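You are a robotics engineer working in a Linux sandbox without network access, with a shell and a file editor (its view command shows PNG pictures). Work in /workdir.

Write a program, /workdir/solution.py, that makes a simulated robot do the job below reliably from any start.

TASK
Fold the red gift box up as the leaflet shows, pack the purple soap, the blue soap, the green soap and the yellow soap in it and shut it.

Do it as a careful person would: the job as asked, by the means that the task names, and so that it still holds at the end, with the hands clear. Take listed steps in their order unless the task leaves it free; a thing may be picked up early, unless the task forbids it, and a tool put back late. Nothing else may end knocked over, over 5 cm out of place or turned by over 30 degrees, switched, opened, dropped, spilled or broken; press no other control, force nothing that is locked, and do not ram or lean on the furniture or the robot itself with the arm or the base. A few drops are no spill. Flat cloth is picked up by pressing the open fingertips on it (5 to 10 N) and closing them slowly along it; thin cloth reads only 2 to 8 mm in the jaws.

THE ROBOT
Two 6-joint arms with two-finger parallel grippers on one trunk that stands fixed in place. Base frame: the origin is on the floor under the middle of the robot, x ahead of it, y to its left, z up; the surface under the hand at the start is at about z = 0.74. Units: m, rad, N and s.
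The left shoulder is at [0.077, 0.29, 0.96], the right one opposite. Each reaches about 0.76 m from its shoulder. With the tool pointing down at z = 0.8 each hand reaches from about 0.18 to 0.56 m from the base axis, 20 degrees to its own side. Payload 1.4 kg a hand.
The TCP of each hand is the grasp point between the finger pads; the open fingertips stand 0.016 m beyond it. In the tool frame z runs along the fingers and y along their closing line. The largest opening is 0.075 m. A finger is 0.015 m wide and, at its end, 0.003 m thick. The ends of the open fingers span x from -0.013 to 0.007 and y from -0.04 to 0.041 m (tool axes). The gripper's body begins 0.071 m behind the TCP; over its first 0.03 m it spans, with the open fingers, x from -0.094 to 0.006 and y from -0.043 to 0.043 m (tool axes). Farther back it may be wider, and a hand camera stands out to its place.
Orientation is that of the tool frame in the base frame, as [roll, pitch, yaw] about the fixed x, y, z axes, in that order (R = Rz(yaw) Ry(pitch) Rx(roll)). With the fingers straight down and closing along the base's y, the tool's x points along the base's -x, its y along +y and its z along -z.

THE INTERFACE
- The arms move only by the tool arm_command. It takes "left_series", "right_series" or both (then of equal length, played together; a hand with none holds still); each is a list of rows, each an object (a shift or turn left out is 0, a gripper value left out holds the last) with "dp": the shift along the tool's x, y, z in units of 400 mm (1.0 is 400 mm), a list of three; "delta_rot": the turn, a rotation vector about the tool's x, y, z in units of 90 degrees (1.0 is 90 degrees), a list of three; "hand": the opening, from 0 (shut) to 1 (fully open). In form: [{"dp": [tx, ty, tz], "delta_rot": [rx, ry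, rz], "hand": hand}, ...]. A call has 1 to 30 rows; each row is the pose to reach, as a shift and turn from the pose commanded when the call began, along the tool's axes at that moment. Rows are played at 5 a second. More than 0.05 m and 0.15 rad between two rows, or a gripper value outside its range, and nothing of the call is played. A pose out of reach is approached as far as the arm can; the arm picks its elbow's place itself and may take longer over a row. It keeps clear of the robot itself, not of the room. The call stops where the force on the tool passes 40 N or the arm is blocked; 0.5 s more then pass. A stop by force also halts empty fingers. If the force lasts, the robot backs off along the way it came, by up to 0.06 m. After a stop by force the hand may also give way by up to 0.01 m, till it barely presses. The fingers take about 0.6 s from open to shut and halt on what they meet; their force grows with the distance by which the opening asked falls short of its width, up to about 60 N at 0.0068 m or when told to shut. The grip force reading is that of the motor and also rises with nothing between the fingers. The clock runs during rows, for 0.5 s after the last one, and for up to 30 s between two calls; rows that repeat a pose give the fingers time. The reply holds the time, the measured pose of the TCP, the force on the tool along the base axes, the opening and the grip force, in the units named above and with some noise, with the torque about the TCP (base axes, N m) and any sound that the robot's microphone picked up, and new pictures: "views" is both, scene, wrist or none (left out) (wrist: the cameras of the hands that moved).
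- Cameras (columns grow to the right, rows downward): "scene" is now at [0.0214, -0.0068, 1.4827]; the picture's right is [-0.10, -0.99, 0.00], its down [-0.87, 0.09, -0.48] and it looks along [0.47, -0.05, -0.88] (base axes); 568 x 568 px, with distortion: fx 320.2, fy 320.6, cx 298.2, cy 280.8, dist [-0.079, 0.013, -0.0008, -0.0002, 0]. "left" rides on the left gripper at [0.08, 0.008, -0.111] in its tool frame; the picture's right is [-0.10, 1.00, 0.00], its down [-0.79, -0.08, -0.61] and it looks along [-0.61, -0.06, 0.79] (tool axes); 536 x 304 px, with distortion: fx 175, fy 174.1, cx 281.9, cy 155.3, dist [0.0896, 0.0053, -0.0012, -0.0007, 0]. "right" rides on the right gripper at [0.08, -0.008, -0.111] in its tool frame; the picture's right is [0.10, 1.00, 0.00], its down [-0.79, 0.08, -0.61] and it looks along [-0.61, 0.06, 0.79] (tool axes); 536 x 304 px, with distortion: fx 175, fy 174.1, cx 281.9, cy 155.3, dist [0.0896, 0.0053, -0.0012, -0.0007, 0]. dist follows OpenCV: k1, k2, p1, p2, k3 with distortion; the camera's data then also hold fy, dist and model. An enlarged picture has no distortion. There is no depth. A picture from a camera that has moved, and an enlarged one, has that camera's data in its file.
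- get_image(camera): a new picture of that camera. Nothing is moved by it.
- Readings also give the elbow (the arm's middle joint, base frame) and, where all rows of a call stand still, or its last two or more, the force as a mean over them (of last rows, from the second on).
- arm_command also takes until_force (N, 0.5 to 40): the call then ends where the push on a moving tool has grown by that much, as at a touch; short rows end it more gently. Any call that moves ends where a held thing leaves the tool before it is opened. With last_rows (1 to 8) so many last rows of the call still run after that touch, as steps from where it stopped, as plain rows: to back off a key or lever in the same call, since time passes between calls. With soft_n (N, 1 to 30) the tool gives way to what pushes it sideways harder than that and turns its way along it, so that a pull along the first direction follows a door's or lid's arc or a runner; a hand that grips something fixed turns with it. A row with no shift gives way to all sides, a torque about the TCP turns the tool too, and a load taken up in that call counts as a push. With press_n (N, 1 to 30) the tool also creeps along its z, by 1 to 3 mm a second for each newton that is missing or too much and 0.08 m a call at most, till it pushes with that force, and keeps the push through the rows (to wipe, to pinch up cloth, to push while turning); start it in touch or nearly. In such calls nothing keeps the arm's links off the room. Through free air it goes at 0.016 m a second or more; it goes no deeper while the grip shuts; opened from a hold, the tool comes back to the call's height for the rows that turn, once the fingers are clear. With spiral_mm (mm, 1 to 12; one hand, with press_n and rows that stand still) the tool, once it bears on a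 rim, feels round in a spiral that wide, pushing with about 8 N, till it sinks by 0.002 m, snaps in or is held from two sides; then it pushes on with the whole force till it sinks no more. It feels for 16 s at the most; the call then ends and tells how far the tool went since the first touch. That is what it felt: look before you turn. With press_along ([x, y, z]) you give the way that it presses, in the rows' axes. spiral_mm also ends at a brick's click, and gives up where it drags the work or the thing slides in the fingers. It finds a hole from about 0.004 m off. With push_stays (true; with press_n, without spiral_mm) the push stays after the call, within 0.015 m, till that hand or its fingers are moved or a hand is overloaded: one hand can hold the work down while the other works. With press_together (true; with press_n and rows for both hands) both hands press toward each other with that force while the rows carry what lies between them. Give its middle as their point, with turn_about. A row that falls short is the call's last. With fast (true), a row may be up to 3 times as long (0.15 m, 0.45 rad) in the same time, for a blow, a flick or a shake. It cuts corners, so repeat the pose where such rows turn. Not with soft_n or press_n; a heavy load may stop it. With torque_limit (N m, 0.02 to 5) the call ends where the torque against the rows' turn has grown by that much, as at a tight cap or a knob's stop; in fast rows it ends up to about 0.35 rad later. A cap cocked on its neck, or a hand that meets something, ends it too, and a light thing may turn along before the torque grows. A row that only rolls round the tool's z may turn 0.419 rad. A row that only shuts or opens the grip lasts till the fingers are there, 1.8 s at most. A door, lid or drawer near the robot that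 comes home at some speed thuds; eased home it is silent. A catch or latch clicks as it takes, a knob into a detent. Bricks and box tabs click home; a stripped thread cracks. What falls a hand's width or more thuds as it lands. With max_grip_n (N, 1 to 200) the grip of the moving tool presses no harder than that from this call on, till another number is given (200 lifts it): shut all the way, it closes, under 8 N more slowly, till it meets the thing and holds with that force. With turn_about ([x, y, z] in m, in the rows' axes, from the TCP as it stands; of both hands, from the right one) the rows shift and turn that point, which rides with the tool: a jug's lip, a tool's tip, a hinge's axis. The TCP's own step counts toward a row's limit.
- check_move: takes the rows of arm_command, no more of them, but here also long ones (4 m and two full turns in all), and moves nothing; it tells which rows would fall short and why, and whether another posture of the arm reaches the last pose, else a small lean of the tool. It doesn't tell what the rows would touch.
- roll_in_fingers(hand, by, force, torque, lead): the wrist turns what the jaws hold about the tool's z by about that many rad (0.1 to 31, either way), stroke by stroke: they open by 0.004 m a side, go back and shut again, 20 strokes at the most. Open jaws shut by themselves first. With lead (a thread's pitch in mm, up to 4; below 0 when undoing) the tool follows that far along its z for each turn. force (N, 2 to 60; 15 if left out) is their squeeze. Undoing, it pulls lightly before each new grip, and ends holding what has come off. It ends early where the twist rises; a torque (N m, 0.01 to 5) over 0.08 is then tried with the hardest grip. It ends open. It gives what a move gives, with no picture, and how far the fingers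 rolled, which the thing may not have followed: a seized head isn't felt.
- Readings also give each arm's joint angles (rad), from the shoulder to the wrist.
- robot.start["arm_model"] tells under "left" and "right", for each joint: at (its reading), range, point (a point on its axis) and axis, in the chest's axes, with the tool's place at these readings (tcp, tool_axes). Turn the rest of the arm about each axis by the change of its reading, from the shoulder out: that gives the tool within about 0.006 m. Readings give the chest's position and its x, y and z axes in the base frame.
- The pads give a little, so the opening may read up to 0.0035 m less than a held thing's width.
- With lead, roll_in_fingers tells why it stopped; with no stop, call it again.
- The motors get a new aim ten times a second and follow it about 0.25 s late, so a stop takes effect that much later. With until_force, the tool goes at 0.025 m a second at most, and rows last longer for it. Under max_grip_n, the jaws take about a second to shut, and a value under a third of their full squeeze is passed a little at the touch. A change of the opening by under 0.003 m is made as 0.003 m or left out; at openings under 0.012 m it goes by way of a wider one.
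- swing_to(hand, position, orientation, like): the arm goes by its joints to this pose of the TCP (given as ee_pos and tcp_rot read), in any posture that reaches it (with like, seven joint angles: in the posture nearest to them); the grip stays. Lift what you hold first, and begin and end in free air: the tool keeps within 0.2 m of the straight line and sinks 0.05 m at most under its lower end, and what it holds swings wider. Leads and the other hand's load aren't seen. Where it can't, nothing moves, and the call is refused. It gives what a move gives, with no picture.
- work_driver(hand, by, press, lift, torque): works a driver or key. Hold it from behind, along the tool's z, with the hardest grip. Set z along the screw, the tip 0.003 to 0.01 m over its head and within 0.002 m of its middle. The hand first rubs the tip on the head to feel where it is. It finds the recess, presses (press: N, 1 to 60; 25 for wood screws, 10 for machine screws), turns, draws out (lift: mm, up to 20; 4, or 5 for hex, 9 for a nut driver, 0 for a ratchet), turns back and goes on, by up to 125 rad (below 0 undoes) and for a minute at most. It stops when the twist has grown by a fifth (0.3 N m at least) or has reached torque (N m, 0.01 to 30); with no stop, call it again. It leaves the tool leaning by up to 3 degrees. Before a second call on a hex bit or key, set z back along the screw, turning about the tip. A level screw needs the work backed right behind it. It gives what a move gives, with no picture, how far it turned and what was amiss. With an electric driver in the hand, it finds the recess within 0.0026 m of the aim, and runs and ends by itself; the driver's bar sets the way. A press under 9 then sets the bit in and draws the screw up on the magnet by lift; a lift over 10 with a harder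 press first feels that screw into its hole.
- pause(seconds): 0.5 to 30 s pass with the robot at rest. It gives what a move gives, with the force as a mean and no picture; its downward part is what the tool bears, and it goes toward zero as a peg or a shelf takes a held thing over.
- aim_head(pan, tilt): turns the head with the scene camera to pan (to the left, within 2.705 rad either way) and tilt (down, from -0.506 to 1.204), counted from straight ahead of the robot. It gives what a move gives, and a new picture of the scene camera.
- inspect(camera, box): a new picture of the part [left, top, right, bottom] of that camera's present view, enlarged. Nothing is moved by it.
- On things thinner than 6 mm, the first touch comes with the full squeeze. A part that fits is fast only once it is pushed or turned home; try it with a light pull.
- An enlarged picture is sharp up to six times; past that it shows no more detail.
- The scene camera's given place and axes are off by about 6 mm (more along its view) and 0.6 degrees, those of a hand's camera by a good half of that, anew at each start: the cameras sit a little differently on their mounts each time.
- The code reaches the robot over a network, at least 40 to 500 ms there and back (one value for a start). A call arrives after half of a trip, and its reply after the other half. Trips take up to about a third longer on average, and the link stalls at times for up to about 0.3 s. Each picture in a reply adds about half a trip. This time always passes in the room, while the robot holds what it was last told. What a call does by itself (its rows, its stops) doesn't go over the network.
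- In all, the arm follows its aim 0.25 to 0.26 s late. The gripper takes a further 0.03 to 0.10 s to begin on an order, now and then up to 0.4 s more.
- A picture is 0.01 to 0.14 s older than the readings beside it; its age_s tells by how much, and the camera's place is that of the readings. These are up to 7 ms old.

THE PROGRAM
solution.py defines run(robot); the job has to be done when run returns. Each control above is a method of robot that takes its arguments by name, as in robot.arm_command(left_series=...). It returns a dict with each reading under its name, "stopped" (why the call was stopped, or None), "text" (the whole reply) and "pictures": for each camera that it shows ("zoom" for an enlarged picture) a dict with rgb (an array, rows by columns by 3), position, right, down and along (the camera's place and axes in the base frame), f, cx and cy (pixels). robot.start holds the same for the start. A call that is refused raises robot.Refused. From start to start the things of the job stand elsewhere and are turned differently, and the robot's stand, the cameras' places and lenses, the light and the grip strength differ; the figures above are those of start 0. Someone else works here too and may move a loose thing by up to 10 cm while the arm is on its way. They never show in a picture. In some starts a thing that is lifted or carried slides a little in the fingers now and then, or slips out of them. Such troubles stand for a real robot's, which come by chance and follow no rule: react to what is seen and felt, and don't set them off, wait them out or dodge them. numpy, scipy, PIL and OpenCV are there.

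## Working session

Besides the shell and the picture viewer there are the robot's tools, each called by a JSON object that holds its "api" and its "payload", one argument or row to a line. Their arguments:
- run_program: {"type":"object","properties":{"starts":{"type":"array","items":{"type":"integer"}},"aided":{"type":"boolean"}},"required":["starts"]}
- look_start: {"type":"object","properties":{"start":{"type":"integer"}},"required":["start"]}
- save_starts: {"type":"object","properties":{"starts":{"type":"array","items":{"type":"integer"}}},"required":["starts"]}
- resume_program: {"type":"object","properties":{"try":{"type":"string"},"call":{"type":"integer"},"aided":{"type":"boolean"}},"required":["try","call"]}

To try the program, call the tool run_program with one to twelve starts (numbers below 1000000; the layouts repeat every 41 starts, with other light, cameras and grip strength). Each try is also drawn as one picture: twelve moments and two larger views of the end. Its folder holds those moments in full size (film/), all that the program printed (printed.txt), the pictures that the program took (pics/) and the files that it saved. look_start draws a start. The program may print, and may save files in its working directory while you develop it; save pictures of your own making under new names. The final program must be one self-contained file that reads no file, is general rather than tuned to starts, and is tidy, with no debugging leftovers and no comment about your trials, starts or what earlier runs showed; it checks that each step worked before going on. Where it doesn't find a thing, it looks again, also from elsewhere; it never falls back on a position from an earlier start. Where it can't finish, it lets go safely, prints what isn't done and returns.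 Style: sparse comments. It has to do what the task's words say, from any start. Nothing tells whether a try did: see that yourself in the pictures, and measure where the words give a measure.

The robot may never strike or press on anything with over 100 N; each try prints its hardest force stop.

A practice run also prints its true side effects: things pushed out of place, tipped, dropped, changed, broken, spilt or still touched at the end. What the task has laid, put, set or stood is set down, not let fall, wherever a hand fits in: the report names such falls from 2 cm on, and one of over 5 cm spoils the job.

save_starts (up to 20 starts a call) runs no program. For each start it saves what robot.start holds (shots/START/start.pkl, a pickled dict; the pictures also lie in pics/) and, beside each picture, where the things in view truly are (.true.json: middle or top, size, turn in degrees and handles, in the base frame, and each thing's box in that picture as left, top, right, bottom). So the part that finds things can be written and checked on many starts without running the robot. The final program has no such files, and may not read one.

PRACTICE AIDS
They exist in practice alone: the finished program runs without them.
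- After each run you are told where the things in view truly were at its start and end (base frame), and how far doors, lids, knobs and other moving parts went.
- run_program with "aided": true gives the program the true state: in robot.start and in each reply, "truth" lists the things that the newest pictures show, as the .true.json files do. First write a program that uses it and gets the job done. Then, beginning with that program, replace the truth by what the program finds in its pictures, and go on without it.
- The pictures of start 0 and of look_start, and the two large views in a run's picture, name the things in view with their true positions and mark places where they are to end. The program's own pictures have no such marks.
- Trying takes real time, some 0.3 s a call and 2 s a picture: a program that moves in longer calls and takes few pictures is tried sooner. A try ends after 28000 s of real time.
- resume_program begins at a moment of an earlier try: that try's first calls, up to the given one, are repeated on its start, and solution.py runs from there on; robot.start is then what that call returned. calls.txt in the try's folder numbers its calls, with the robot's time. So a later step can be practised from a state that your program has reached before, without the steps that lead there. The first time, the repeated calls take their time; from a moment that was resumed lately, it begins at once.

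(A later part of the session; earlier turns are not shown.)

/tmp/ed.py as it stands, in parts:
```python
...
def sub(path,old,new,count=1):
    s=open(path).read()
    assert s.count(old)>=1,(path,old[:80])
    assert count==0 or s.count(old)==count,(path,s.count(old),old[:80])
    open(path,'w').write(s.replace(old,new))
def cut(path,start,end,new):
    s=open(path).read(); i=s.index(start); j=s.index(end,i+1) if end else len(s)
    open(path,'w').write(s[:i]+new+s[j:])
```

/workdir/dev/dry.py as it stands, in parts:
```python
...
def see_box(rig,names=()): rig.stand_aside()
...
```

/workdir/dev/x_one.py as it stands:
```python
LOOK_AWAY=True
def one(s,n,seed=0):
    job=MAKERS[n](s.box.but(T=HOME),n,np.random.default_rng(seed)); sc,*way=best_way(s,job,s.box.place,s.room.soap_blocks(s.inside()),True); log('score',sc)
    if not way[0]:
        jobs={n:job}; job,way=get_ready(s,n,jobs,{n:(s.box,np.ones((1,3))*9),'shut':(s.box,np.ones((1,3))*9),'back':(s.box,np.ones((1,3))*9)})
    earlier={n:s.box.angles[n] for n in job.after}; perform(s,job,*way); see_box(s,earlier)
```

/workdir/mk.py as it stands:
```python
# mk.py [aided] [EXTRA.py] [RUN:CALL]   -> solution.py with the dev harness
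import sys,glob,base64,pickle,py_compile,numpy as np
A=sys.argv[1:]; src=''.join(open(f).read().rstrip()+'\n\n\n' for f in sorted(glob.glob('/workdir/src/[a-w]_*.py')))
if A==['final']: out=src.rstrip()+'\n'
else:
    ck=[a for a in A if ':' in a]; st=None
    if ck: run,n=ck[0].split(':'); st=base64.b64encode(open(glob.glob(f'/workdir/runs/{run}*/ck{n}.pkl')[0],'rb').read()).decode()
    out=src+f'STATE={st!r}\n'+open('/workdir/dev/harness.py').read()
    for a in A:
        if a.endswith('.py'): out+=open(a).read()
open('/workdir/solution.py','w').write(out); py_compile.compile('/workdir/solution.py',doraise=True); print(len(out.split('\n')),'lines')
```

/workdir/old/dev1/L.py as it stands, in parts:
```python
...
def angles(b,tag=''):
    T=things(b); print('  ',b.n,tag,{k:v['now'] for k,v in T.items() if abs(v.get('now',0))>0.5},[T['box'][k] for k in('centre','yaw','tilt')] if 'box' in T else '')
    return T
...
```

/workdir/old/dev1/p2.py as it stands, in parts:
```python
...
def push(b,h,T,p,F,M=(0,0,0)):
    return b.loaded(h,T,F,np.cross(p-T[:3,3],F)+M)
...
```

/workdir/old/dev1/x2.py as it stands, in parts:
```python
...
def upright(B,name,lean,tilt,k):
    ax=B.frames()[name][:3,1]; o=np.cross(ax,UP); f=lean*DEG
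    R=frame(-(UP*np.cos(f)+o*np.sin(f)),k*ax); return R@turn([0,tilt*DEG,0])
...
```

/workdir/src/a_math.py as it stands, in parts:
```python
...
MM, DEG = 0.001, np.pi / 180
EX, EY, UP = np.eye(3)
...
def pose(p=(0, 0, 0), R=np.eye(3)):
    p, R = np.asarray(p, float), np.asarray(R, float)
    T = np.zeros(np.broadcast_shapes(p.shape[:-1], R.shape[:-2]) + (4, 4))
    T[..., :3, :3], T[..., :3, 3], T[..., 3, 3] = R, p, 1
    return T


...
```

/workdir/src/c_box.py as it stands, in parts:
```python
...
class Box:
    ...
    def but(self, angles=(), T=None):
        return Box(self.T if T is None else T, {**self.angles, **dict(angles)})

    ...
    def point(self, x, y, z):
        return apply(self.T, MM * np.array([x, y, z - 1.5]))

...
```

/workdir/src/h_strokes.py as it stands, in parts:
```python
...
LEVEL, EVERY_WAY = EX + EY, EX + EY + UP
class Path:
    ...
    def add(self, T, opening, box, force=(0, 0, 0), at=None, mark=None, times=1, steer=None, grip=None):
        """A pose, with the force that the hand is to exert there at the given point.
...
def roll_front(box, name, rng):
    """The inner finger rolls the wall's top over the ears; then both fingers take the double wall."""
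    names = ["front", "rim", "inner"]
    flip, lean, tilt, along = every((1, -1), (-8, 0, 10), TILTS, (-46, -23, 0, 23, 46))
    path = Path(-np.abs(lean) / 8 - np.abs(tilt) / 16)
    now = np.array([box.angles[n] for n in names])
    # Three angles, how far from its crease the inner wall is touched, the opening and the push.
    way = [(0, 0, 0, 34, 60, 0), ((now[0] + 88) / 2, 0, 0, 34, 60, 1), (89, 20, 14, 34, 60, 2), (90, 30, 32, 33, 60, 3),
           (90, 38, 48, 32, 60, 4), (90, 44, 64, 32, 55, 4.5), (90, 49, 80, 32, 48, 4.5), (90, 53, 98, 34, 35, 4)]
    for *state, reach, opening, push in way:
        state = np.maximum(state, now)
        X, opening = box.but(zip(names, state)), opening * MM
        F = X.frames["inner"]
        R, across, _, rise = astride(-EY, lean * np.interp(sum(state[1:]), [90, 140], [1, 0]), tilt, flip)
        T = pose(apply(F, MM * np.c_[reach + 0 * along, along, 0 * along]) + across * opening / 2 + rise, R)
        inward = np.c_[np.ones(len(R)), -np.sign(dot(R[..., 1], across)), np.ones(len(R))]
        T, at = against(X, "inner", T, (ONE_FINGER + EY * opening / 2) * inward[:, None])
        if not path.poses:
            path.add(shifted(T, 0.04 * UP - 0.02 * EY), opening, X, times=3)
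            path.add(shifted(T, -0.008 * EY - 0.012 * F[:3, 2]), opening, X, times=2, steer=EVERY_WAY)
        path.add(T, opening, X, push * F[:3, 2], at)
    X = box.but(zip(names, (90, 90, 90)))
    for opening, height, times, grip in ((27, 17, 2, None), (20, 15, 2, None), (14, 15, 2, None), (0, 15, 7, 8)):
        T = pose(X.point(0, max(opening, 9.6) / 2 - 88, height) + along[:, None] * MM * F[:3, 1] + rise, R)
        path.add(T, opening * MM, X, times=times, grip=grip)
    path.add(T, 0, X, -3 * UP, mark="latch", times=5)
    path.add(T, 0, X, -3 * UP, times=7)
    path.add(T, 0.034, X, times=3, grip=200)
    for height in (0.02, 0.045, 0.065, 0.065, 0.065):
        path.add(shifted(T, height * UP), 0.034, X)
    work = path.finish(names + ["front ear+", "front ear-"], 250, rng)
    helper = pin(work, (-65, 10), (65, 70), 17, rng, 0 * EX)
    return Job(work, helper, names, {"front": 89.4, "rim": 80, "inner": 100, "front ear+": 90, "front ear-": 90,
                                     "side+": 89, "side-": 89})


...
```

```bash
cd /workdir && cat > /tmp/e1.py <<'EOF'
import sys; sys.path.insert(0,'dev')
from ed import *
cut('src/h_strokes.py','''    # Three angles, how far from its crease''','''    for *state, reach, opening, push in way:''','''    # Three angles, how far from its crease the inner wall is touched, the opening and the push.
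    # The front wall leans out a little meanwhile, or it would jam the sides as their ears draw them upright.
    way = [(0, 0, 0, 34, 60, 0), ((now[0] + 88) / 2, 0, 0, 34, 60, 1), (88, 16, 18, 34, 60, 2), (88, 22, 40, 33, 60, 3),
           (85, 26, 60, 32, 60, 4), (83, 29, 72, 31, 58, 4.5), (82, 32, 82, 30, 55, 5), (82, 38, 92, 30, 48, 5),
           (83, 42, 100, 32, 42, 4.5), (85, 46, 108, 34, 35, 4)]
''')
sub('src/h_strokes.py','''        path.add(T, opening, X, push * F[:3, 2], at)
    X = box.but(zip(names, (90, 90, 90)))
    for opening, height, times, grip in ((27, 17, 2, None), (20, 15, 2, None), (14, 15, 2, None), (0, 15, 7, 8)):
        T = pose(X.point(0, max(opening, 9.6) / 2 - 88, height) + along[:, None] * MM * F[:3, 1] + rise, R)
        path.add(T, opening * MM, X, times=times, grip=grip)
    path.add(T, 0, X, -3 * UP, mark="latch", times=5)
    path.add(T, 0, X, -3 * UP, times=7)
    path.add(T, 0.034, X, times=3, grip=200)
''','''        path.add(T, opening, X, push * F[:3, 2], at, times=1 + (push > 4), steer=EVERY_WAY if push > 4 else None)
    X = box.but(zip(names, (90, 90, 90)))
    for opening, height in ((27, 17), (20, 15), (15.5, 15), (12.1, 15)):
        T = pose(X.point(0, opening / 2 - 88, height) + along[:, None] * MM * F[:3, 1] + rise, R)
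        path.add(T, opening * MM, X, times=2)
    path.add(T, opening * MM, X, -3 * UP, mark="latch", times=5)
    path.add(T, opening * MM, X, -3 * UP, times=7)
    path.add(T, 0.034, X, times=3)
''')
sub('src/h_strokes.py','''    path = Path(-np.abs(lean) / 8 - np.abs(tilt) / 16)
    now = np.array([box.angles[n] for n in names])
''','''    path = Path(-np.abs(lean) / 8 - np.abs(tilt) / 16)
    now = np.minimum([box.angles[n] for n in names], [82, 46, 108])
''')
EOF
cat dev/ed.py; python /tmp/e1.py; sed -n '/^def roll_front/,/^def sweep/p' src/h_strokes.py
cat > dev/x_roll.py <<'EOF'
WATCH=2; ALSO=['side+','side-','front ear+','front ear-']
def MAIN(s): see_box(s); one(s,'inner')
EOF
python mk.py dev/x_one.py dev/x_roll.py 088_start41:251
```

```text
import re,sys
def sub(path,old,new,count=1):
    s=open(path).read()
    assert s.count(old)>=1,(path,old[:80])
    assert count==0 or s.count(old)==count,(path,s.count(old),old[:80])
    open(path,'w').write(s.replace(old,new))
def cut(path,start,end,new):
    s=open(path).read(); i=s.index(start); j=s.index(end,i+1) if end else len(s)
    open(path,'w').write(s[:i]+new+s[j:])
def roll_front(box, name, rng):
    """The inner finger rolls the wall's top over the ears; then both fingers take the double wall."""
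    names = ["front", "rim", "inner"]
    flip, lean, tilt, along = every((1, -1), (-8, 0, 10), TILTS, (-46, -23, 0, 23, 46))
    path = Path(-np.abs(lean) / 8 - np.abs(tilt) / 16)
    now = np.minimum([box.angles[n] for n in names], [82, 46, 108])
    # Three angles, how far from its crease the inner wall is touched, the opening and the push.
    # The front wall leans out a little meanwhile, or it would jam the sides as their ears draw them upright.
    way = [(0, 0, 0, 34, 60, 0), ((now[0] + 88) / 2, 0, 0, 34, 60, 1), (88, 16, 18, 34, 60, 2), (88, 22, 40, 33, 60, 3),
           (85, 26, 60, 32, 60, 4), (83, 29, 72, 31, 58, 4.5), (82, 32, 82, 30, 55, 5), (82, 38, 92, 30, 48, 5),
           (83, 42, 100, 32, 42, 4.5), (85, 46, 108, 34, 35, 4)]
    for *state, reach, opening, push in way:
        state = np.maximum(state, now)
        X, opening = box.but(zip(names, state)), opening * MM
        F = X.frames["inner"]
        R, across, _, rise = astride(-EY, lean * np.interp(sum(state[1:]), [90, 140], [1, 0]), tilt, flip)
        T = pose(apply(F, MM * np.c_[reach + 0 * along, along, 0 * along]) + across * opening / 2 + rise, R)
        inward = np.c_[np.ones(len(R)), -np.sign(dot(R[..., 1], across)), np.ones(len(R))]
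        T, at = against(X, "inner", T, (ONE_FINGER + EY * opening / 2) * inward[:, None])
        if not path.poses:
            path.add(shifted(T, 0.04 * UP - 0.02 * EY), opening, X, times=3)
            path.add(shifted(T, -0.008 * EY - 0.012 * F[:3, 2]), opening, X, times=2, steer=EVERY_WAY)
        path.add(T, opening, X, push * F[:3, 2], at, times=1 + (push > 4), steer=EVERY_WAY if push > 4 else None)
    X = box.but(zip(names, (90, 90, 90)))
    for opening, height in ((27, 17), (20, 15), (15.5, 15), (12.1, 15)):
        T = pose(X.point(0, opening / 2 - 88, height) + along[:, None] * MM * F[:3, 1] + rise, R)
        path.add(T, opening * MM, X, times=2)
    path.add(T, opening * MM, X, -3 * UP, mark="latch", times=5)
    path.add(T, opening * MM, X, -3 * UP, times=7)
    path.add(T, 0.034, X, times=3)
    for height in (0.02, 0.045, 0.065, 0.065, 0.065):
        path.add(shifted(T, height * UP), 0.034, X)
    work = path.finish(names + ["front ear+", "front ear-"], 250, rng)
    helper = pin(work, (-65, 10), (65, 70), 17, rng, 0 * EX)
    return Job(work, helper, names, {"front": 89.4, "rim": 80, "inner": 100, "front ear+": 90, "front ear-": 90,
                                     "side+": 89, "side-": 89})


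def sweep(box, name, middle, swing):
2683 lines
```

{"api": "resume_program", "payload": {
  "try": "088_start41",
  "call": 251,
  "aided": true
}}

```text
start 41: the program ran to its end; ended at 622 s after 66 calls; force stops 0; side effects: none; picture: runs/091_start41/film.png
truly, at the start (base frame, m): red gift box middle [0.401, -0.169, 0.741], turned 145.0 degrees; soap middle [0.552, 0.159, 0.75], turned -144.0 degrees; red gift box inside top [0.4, -0.17, 0.743], turned 145.0 degrees; soap middle [0.399, 0.144, 0.75], turned 167.0 degrees; soap middle [0.341, 0.048, 0.75], turned -33.0 degrees; soap middle [0.546, 0.067, 0.75], turned -100.0 degrees; red gift box back wall middle [0.337, -0.259, 0.741], turned to -0.0 degrees (shut 90.0, open 0.0); red gift box right back ear middle [0.243, -0.192, 0.741], turned to 0.0 degrees (shut 90.0, open 0.0); red gift box right side middle [0.307, -0.102, 0.741], turned to 0.0 degrees (shut 90.0, open 0.0); red gift box left back ear middle [0.432, -0.326, 0.741], turned to 0.0 degrees (shut 90.0, open 0.0); red gift box left side middle [0.496, -0.236, 0.741], turned to 0.0 degrees (shut 90.0, open 0.0); red gift box lid middle [0.276, -0.345, 0.741], turned to 0.0 degrees (shut 90.0, open 0.0); red gift box front wall middle [0.466, -0.079, 0.741], turned to -0.0 degrees (shut 90.0, open 0.0); red gift box right front ear middle [0.372, -0.01, 0.741], turned to -0.0 degrees (shut 90.0, open 0.0); red gift box right lid wing middle [0.188, -0.287, 0.741], turned to 0.0 degrees (shut 90.0, open 0.0); red gift box wall top middle [0.481, -0.056, 0.741], turned to -0.0 degrees (shut 90.0, open 0.0)
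truly, at the end (base frame, m): red gift box middle [0.379, -0.129, 0.741], turned 178.0 degrees; soap middle [0.552, 0.159, 0.75], turned -144.0 degrees; red gift box inside top [0.379, -0.13, 0.743], turned 178.0 degrees; soap middle [0.399, 0.144, 0.75], turned 167.0 degrees; soap middle [0.296, 0.242, 0.75], turned -14.0 degrees; soap middle [0.298, 0.091, 0.75], turned -63.0 degrees; red gift box right lid wing middle [0.266, -0.344, 0.742], turned to 0.0 degrees (shut 90.0, open 0.0); red gift box right back ear middle [0.276, -0.234, 0.765], turned to -12.9 degrees (shut 90.0, open 0.0); red gift box lid flap middle [0.368, -0.446, 0.742], turned to 0.0 degrees (shut 90.0, open 0.0); red gift box lid middle [0.371, -0.345, 0.742], turned to -0.2 degrees (shut 90.0, open 0.0); red gift box back wall middle [0.375, -0.239, 0.742], turned to 0.2 degrees (shut 90.0, open 0.0); red gift box right side middle [0.286, -0.125, 0.766], turned to 86.1 degrees (shut 90.0, open 0.0); red gift box left lid wing middle [0.477, -0.352, 0.742], turned to 0.1 degrees (shut 90.0, open 0.0); red gift box left back ear middle [0.484, -0.237, 0.765], turned to -36.6 degrees (shut 90.0, open 0.0); red gift box right front ear middle [0.318, -0.04, 0.767], turned to 84.3 degrees (shut 90.0, open 0.0)
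truly, parts that move: red gift box back wall turns from 90 (shut) to 0 (open) degrees: -0 at the start, -0.4 to 0.2 on the way, 0.2 at the end; red gift box right back ear turns from 90 (shut) to 0 (open) degrees: 0 at the start, -13 to 0 on the way, -12.9 at the end; red gift box right side turns from 90 (shut) to 0 (open) degrees: 0 at the start, 0 to 88.3 on the way, 86.1 at the end; red gift box left back ear turns from 90 (shut) to 0 (open) degrees: 0 at the start, -36.7 to 0 on the way, -36.6 at the end; red gift box left side turns from 90 (shut) to 0 (open) degrees: 0 at the start, 0 to 88.3 on the way, 87.9 at the end; red gift box lid turns from 90 (shut) to 0 (open) degrees: 0 at the start, -0.2 to 0 on the way, -0.2 at the end; red gift box front wall turns from 90 (shut) to 0 (open) degrees: -0 at the start, -0 to 90.8 on the way, 51.5 at the end; red gift box right front ear turns from 90 (shut) to 0 (open) degrees: -0 at the start, -0 to 92.2 on the way, 84.3 at the end
VIS[inner3/18] rollL !267:slip prs prs prs prs prs prs prs=52,53,66 VIS[fe+96/84] DONE | n=316 clock=615 t=153
```

```bash
cd /workdir && cut -c1-220 runs/091_start41/log.txt | grep -v "^     [0-9]* [0-9]* \(press\)\? *  *w0" | head -70
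```

```text
  box 252 129,-133,-2 moved [-0.  0.] -0.0 err [-1. -1.] 0.2 [0.03]  front 40 rim 20 inner 3/18 side+ 78/78 fe+ 78 be+ -13/-13 side- 82/82 fe- 78 be- -38/-37
## VIS[inner3/18]
score 9.30836757690152
CK 252 before front t=4 clock=523
  job front left z [-0.5   0.   -0.87] x [ 0.9  0.  -0.5] p [ 46. -88.] | pin [-54.  44.] [ 0.07 -0.02 -1.  ] from 40,20,3
     256 4  40,20,3  w60 g0 e[-1 -2 1] L[0 0 0] x[0 0 0] F[1 -1 2] t-1 | e[-3 1 1] F[-1 0 8] t1
     258 11  83,29,72 true 91,15,78,79,82,92,92 d [-1. -1.] w57 g0 e[-3 4 3] L[0 0 -4] x[0 0 0] F[0 0 9] t-1 | e[-2 0 1] F[0 0 24] t1
     260 13  82,32,82 true 91,14,91,80,82,92,92 d [-1. -1.] w54 g0 e[-3 5 4] L[0 -1 -5] x[0 0 -2] F[1 0 15] t-1 | e[-3 0 1] F[-1 1 22] t2
     262 15  82,38,92 true 91,17,101,82,82,91,92 d [-1. -1.] w48 g0 e[-3 5 7] L[0 -3 -4] x[-1 0 -4] F[3 1 20] t-1 | e[-2 1 1] F[-1 0 21] t2
     264 15  82,38,92 true 91,20,106,83,83,91,91 d [-1. -1.] w48 g1 e[-3 4 3] L[0 -3 -4] x[-2 0 -8] F[2 1 16] t-1 | e[-1 0 1] F[-3 -1 20] t2
     266 17  83,42,100 true 89,26,112,84,84,90,90 d [-1. -1.] w43 g2 e[-4 5 3] L[0 -3 -3] x[-2 0 -8] F[1 2 14] t-1 | e[0 1 0] F[-2 -1 21] t2
  ! 267 stopped in row 12 (left hand): the held thing left the tool; the commanded pose is now the measured one
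     269 31 latch 90,90,90 true 90,53,121,88,88,90,90 d [-1. -3.] w12 g4 e[-1 1 0] L[0 0 -3] x[0 0 0] F[0 -1 8] t-1 | e[2 1 -2] F[0 0 -2] t2
  press right [-61. -84.  50.] z [ 0.07 -0.02 -1.  ] x [ 0.33 -0.94  0.04]
     true 90,66,110
  press right [-61. -88.  50.] z [ 0.07 -0.02 -1.  ] x [ 0.33 -0.94  0.04]
     true 90,68,109
  press right [-61. -80.  50.] z [ 0.07 -0.02 -1.  ] x [ 0.33 -0.94  0.04]
     true 90,68,109
  press right [-61. -92.  50.] z [ 0.07 -0.02 -1.  ] x [ 0.33 -0.94  0.04]
     true 90,68,109
  press right [-61. -76.  50.] z [ 0.07 -0.02 -1.  ] x [ 0.33 -0.94  0.04]
     true 90,68,108
  press right [-61. -86.  50.] z [ 0.07 -0.02 -1.  ] x [ 0.33 -0.94  0.04]
     true 90,68,108
  press right [-61. -82.  50.] z [ 0.07 -0.02 -1.  ] x [ 0.33 -0.94  0.04]
     true 90,68,108
     313 46  90,90,90  w34 g0 e[3 1 -6] L[0 0 0] x[0 0 0] F[-1 1 -1] t-1 | e[-1 1 -1] F[0 1 -1] t1
  box 316 128,-132,-2 moved [ 1. -1.] -0.1 err [-0. -1.] 0.1 [0.04]  front 52 rim 53 inner 66 side+ 86/86 fe+ 96/84 be+ -12/-13 side- 89 fe- 91 be- -38/-37
## VIS[fe+96/84]
## DONE
CK 316 end t=147 clock=615
```

```bash
cd /workdir && for f in runs/0[6-9]*/log.txt; do if grep -q " latch " $f; then echo "== $f"; grep -E " latch |^  press |^     true |click" $f | cut -c1-150 | awk '/ latch /{print; next} /^  press/{printf "    P[%s %s] ", $3,$4; next} /click/{printf "CLICK "; next} /^     true/{print $2}' | head -14; fi; done 2>/dev/null | sed 's/L\[.*F\[/F[/' | head -120
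```

```text
== runs/069_start26/log.txt
     161 24 latch plan 90,90,90 true 89,73,98 d [0. 0.] tilt 0 e [3. 1. 1.] [ 3.  8. -5.] F [ 0.  0. 15.] [-1.  1. 28.]
     173 24 latch plan 90,90,90 true 20,42,55 d [-0.  2.] tilt 0 e [-3.  9. -5.] [ 5. 13. -8.] F [1. 0. 1.] [-0.  1. 26.]
== runs/073_start16/log.txt
     295 24 latch plan 90,90,90 true 1,-0,-0,-37,75,82,85 d [ 1. -2.] w0 e[4 -6 -10] F[-2 6 30]
== runs/073_start26/log.txt
     276 24 latch plan 90,90,90 true 89,86,77,90,-61,90,84 d [ 1. -1.] w18 e[0 4 8] F[-1 1 26]
== runs/073_start3/log.txt
     312 24 latch plan 90,90,90 true 89,97,62,90,90,90,90 d [0. 0.] w19 e[1 3 7] F[0 1 24]
== runs/073_start9/log.txt
     296 24 latch plan 90,90,90 true 0,25,1,75,77,82,86 d [0. 0.] w0 e[6 -4 -11] F[-1 3 26]
== runs/074_start1/log.txt
     329 25 latch 90,90,90 true 89,88,76,90,90,90,90 d [ 1. -0.] w21 e[1 7 3] F[0 1 23] t-1
== runs/074_start14/log.txt
     321 25 latch 90,90,90 true 89,93,68,90,90,90,90 d [1. 0.] w19 e[-7 6 7] F[1 1 23] t1
== runs/074_start3/log.txt
     311 25 latch 90,90,90 true 90,60,119,90,90,88,88 d [ 0. -1.] w9 e[2 2 -4] F[-1 0 23] t0
== runs/075_start1/log.txt
     305 26 latch 90,90,90 true 89,82,85,90,90 d [ 0. -0.] w17 e[-4 4 4] F[-1 0 -2] t0
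    P[[-60. -82.] 89,81,86
    P[[-60. -78.] 89,80,87
    P[[-60. -86.] 89,79,88
== runs/076_start1/log.txt
     310 30 latch 90,90,90 true 90,60,119,90,90 d [1. 0.] w9 e[-7 1 6] F[0 0 -1] t1
    P[[-72. -82.] 90,66,113
    P[[-72. -86.] 90,73,107
    P[[-72. -79.] 90,73,107
     398 30 latch 90,90,90 true 90,60,119,90,90 d [ 1. -1.] w9 e[-1 2 5] F[0 0 0] t3
    P[[-70. -82.] CLICK 90,82,99
== runs/077_start1/log.txt
CLICK      329 33 latch 90,90,90 true 90,80,100,90,90 d [1. 0.] w9 e[-5 1 2] F[2 3 0] t2
    P[[-72. -82.] 90,90,91
== runs/082_start16/log.txt
     321 33 latch 90,90,90 true 90,62,118,90,90 d [ 0. -2.] w8 e[-2 2 6] F[0 0 -3] t1
    P[[-73. -82.] 90,63,116
    P[[-73. -86.] 90,64,115
    P[[-73. -79.] 90,64,115
     390 33 latch 90,90,90 true 90,60,119,90,90 d [ 0. -1.] w9 e[-2 2 1] F[1 0 -1] t0
    P[[-82. -82.] 90,63,116
    P[[-82. -86.] 90,66,114
    P[[-82. -79.] 90,66,114
     484 33 latch 90,90,90 true 90,60,119,90,90 d [-0. -2.] w8 e[-2 2 4] F[2 0 -1] t1
    P[[-67. -82.] 90,61,118
    P[[-67. -86.] 90,62,117
    P[[-67. -79.] 90,62,117
     552 33 latch 90,90,90 true 90,60,119,90,90 d [-0. -2.] w8 e[-3 3 4] F[0 1 -2] t2
    P[[-64. -82.] 90,61,118
== runs/082_start21/log.txt
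     291 33 latch 90,90,90 true 90,60,119,90,90 d [-3. -1.] w9 e[-1 -3 7] F[-4 -3 -2] t5
    P[[ 79.] 90,61,119
    P[[ 79.] 90,61,119
    P[[ 79.] 90,61,119
     351 33 latch 90,90,90 true 90,59,120,90,90 d [-4. -1.] w8 e[1 -4 6] F[-1 -1 -3] t7
    P[[ 67.] 90,59,120
    P[[ 67.] 90,60,120
    P[[ 67.] 90,60,120
     411 33 latch 90,90,90 true 90,60,119,90,90 d [-3. -1.] w9 e[3 -4 3] F[-3 -3 -2] t6
    P[[ 60.] 90,61,119
    P[[ 60.] 90,61,119
    P[[ 60.] 90,61,118
     479 33 latch 90,90,90 true 90,59,120,90,90 d [-4. -2.] w8 e[-1 -5 5] F[-1 -1 -1] t7
    P[[ 81.] 90,60,120
== runs/082_start26/log.txt
     262 33 latch 90,90,90 true 90,59,120,90,90 d [-0. -0.] w8 e[0 2 2] F[-4 0 -3] t-3
    P[[-64. -82.] 90,60,119
    P[[-64. -86.] 90,61,119
    P[[-64. -79.] 90,61,119
     341 33 latch 90,90,90 true 90,60,119,90,90 d [-1.  1.] w9 e[-3 4 4] F[0 0 -2] t-3
    P[[-64. -82.] 90,60,119
    P[[-64. -86.] CLICK 90,81,99
== runs/082_start34/log.txt
     326 33 latch 90,90,90 true 90,60,119,90,90 d [ 0. -0.] w9 e[-3 2 2] F[-1 -1 -2] t0
    P[[-80. -82.] CLICK 90,81,100
== runs/082_start7/log.txt
CLICK      327 33 latch 90,90,90 true 90,80,100,90,90 d [-1. -1.] w9 e[-5 2 0] F[0 0 -1] t2
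    P[[-72. -82.] 90,80,100
== runs/083_start16/log.txt
     306 33 latch 90,90,90 true 90,60,120 d [-1. -1.] w8 e[-4 3 5] F[0 0 -2] t0
    P[[-73. -82.] 90,61,118
    P[[-73. -82.] 90,62,117
    P[[-73. -82.] 90,63,117
== runs/084_start16/log.txt
     307 33 latch 90,90,90 true 90,59,120 d [-0. -2.] w8 e[-3 2 5] F[-1 0 -2] t2
CK 307 latch t=37 clock=614
    P[[-73. -82.] 90,60,119
    P[[-73. -78.] 90,60,119
    P[[-73. -74.] 90,60,119
    P[[-73. -86.] 90,61,119
== runs/088_start41/log.txt
     269 30 latch 90,90,90 true 90,56,121,90,90 d [-1. -1.] w10 e[-2 1 4] F[-2 -1 -3] t-1
    P[[-76. -84.] 90,60,120
    P[[-76. -88.] 90,60,119
    P[[-76. -80.] 90,60,119
    P[[-76. -92.] 90,61,119
    P[[-76. -76.] 90,61,119
    P[[-76. -86.] 90,61,119
    P[[-76. -82.] 90,61,118
     326 30 latch 90,90,90 true 91,59,121,90,90 d [-1. -2.] w9 e[1 1 0] F[1 0 -2] t-0
    P[[-82. -84.] 90,60,119
    P[[-82. -88.] 90,60,119
    P[[-82. -80.] 90,60,119
    P[[-82. -92.] 90,60,119
    P[[-82. -76.] 90,61,119
== runs/088_start44/log.txt
     317 30 latch 90,90,90 true 90,38,128,90,90 d [-1. -2.] w14 e[-1 6 5] F[-1 -1 -3] t0
    P[[-68. -84.] 90,64,116
    P[[-68. -88.] CLICK 90,80,100
== runs/088_start57/log.txt
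     318 30 latch 90,90,90 true 90,47,122,90,90 d [-1. -1.] w15 e[-7 7 1] F[-1 -1 -1] t1
    P[[-58. -84.] CLICK 90,80,100
== runs/088_start66/log.txt
     263 30 latch 90,90,90 true 89,44,113,90,90 d [-0. -0.] w19 e[-21 6 16] F[-1 -1 -2] t-2
    P[[-58. -84.] 90,65,115
    P[[-58. -88.] CLICK 90,81,99
== runs/088_start70/log.txt
     261 30 latch 90,90,90 true 91,32,110,91,91 d [-1. -1.] w22 e[-5 8 21] F[-2 -2 -2] t3
    P[[-71. -84.] 90,69,111
    P[[-71. -88.] CLICK 90,81,100
== runs/088_start75/log.txt
     282 30 latch 90,90,90 true 91,24,112,91,91 d [-2.  1.] w19 e[-27 8 30] F[-2 -3 -1] t1
```

```bash
cd /workdir; cat src/c_box.py
```

```text
# The blank in mm: x to its right side, y to the lid. Each panel has a parent, the middle of its crease,
# the way from there to its free edge, and an outline.
def mirrored(half):
    return half + [(-x, y) for x, y in half[::-1]]


PANELS = {
    "base": (None, (0, 0), (1, 0), mirrored([(91.5, -86.5), (91.5, 86.5)])),
    "front": ("base", (0, -86.5), (0, -1), mirrored([(91.5, -86.5), (91.5, -134.6)])),
    "rim": ("front", (0, -134.6), (0, -1), mirrored([(88.5, -134.6), (88.5, -141.4)])),
    "inner": ("rim", (0, -141.4), (0, -1),
              mirrored([(88.5, -141.4), (85.5, -186), (68, -186), (66, -189), (34, -189), (32, -186)])),
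    "back": ("base", (0, 86.5), (0, 1), mirrored([(91.5, 86.5), (91.5, 134.5)])),
    "lid": ("back", (0, 134.5), (0, 1), mirrored([(87, 134.5), (87, 297.7)])),
    "flap": ("lid", (0, 297.7), (0, 1), mirrored([(82, 297.7), (71, 336.5)]))}
for _mark, _s in (("+", 1), ("-", -1)):
    for _name, _parent, _crease, _way, _outline in (
            ("side", "base", (91.5, 0), (1, 0), [(91.5, -83.2), (139.7, -83.2), (139.7, 83.2), (91.5, 83.2)]),
            ("front ear", "side" + _mark, (116, -83.2), (0, -1),
             [(94.5, -83.2), (94.5, -141.7), (128, -141.7), (138, -121.5), (138, -83.2)]),
            ("back ear", "side" + _mark, (116, 83.2), (0, 1),
             [(94.5, 83.2), (94.5, 139.7), (128, 139.7), (138, 119.5), (138, 83.2)]),
            ("wing", "lid", (87, 216), (1, 0),
             [(87, 143), (96, 145.5), (106, 152), (116, 165), (127, 184), (127, 276), (87, 290)])):
        PANELS[_name + _mark] = (_parent, (_s * _crease[0], _crease[1]), (_s * _way[0], _way[1]),
                                 [(_s * x, y) for x, y in _outline])
HALF_CARD = 1.5 * MM
FLAT, OUTLINE, EXTENT = {}, {}, {}
for _name, (_parent, _crease, _way, _outline) in PANELS.items():
    FLAT[_name] = pose(MM * np.r_[_crease, 0], frame(UP, np.r_[_way, 0.0]))
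    _P = apply(inv(FLAT[_name]), MM * np.c_[_outline, np.zeros(len(_outline))])
    OUTLINE[_name] = _P if np.cross(_P, np.roll(_P, -1, 0))[:, 2].sum() > 0 else _P[::-1]
    EXTENT[_name] = pose((_P.max(0) + _P.min(0)) / 2), (_P.max(0) - _P.min(0)) / 2 + HALF_CARD * UP
CREASES = [name for name in PANELS if name != "base"]
JOINT = {name: inv(FLAT[PANELS[name][0]]) @ FLAT[name] for name in CREASES}


def hinge(degrees):
    c, s = np.cos(degrees * DEG), np.sin(degrees * DEG)
    return np.array([[c, 0, -s, 0], [0, 1, 0, 0], [s, 0, c, 0], [0, 0, 0, 1]])


def lying(x, y, yaw):
    return pose([x, y, TABLE + HALF_CARD], turn([0, 0, yaw]))


HOME = lying(0, 0, 0)


class Box:
    """The base's pose and each crease's angle in degrees."""

    def __init__(self, T, angles=None):
        self.T = T
        self.angles = dict(angles or dict.fromkeys(CREASES, 0.0))

    def but(self, angles=(), T=None):
        return Box(self.T if T is None else T, {**self.angles, **dict(angles)})

    @cached_property
    def frames(self):
        F = {"base": self.T}
        for name in CREASES:
            F[name] = F[PANELS[name][0]] @ JOINT[name] @ hinge(self.angles[name])
        return F

    def point(self, x, y, z):
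        return apply(self.T, MM * np.array([x, y, z - 1.5]))

    def blocks(self, without=()):
        return [(F @ EXTENT[name][0], EXTENT[name][1]) for name, F in self.frames.items() if name not in without]

    def corners(self):
        return np.concatenate([apply(F, OUTLINE[name]) for name, F in self.frames.items()])

    def footprint(self):
        """Points all over the card, where it is near the table."""
        P = np.concatenate([apply(T, every(*(np.linspace(-h, h, int(h / 0.008) + 2) for h in half[:2]), (0,)).T)
                            for T, half in self.blocks()])
        return P[P[:, 2] < TABLE + 0.06]

    @property
    def place(self):
        """The move along the table that takes a box from HOME to here."""
        return self.T @ inv(HOME)

    @property
    def yaw(self):
        return np.arctan2(self.T[1, 0], self.T[0, 0])
```

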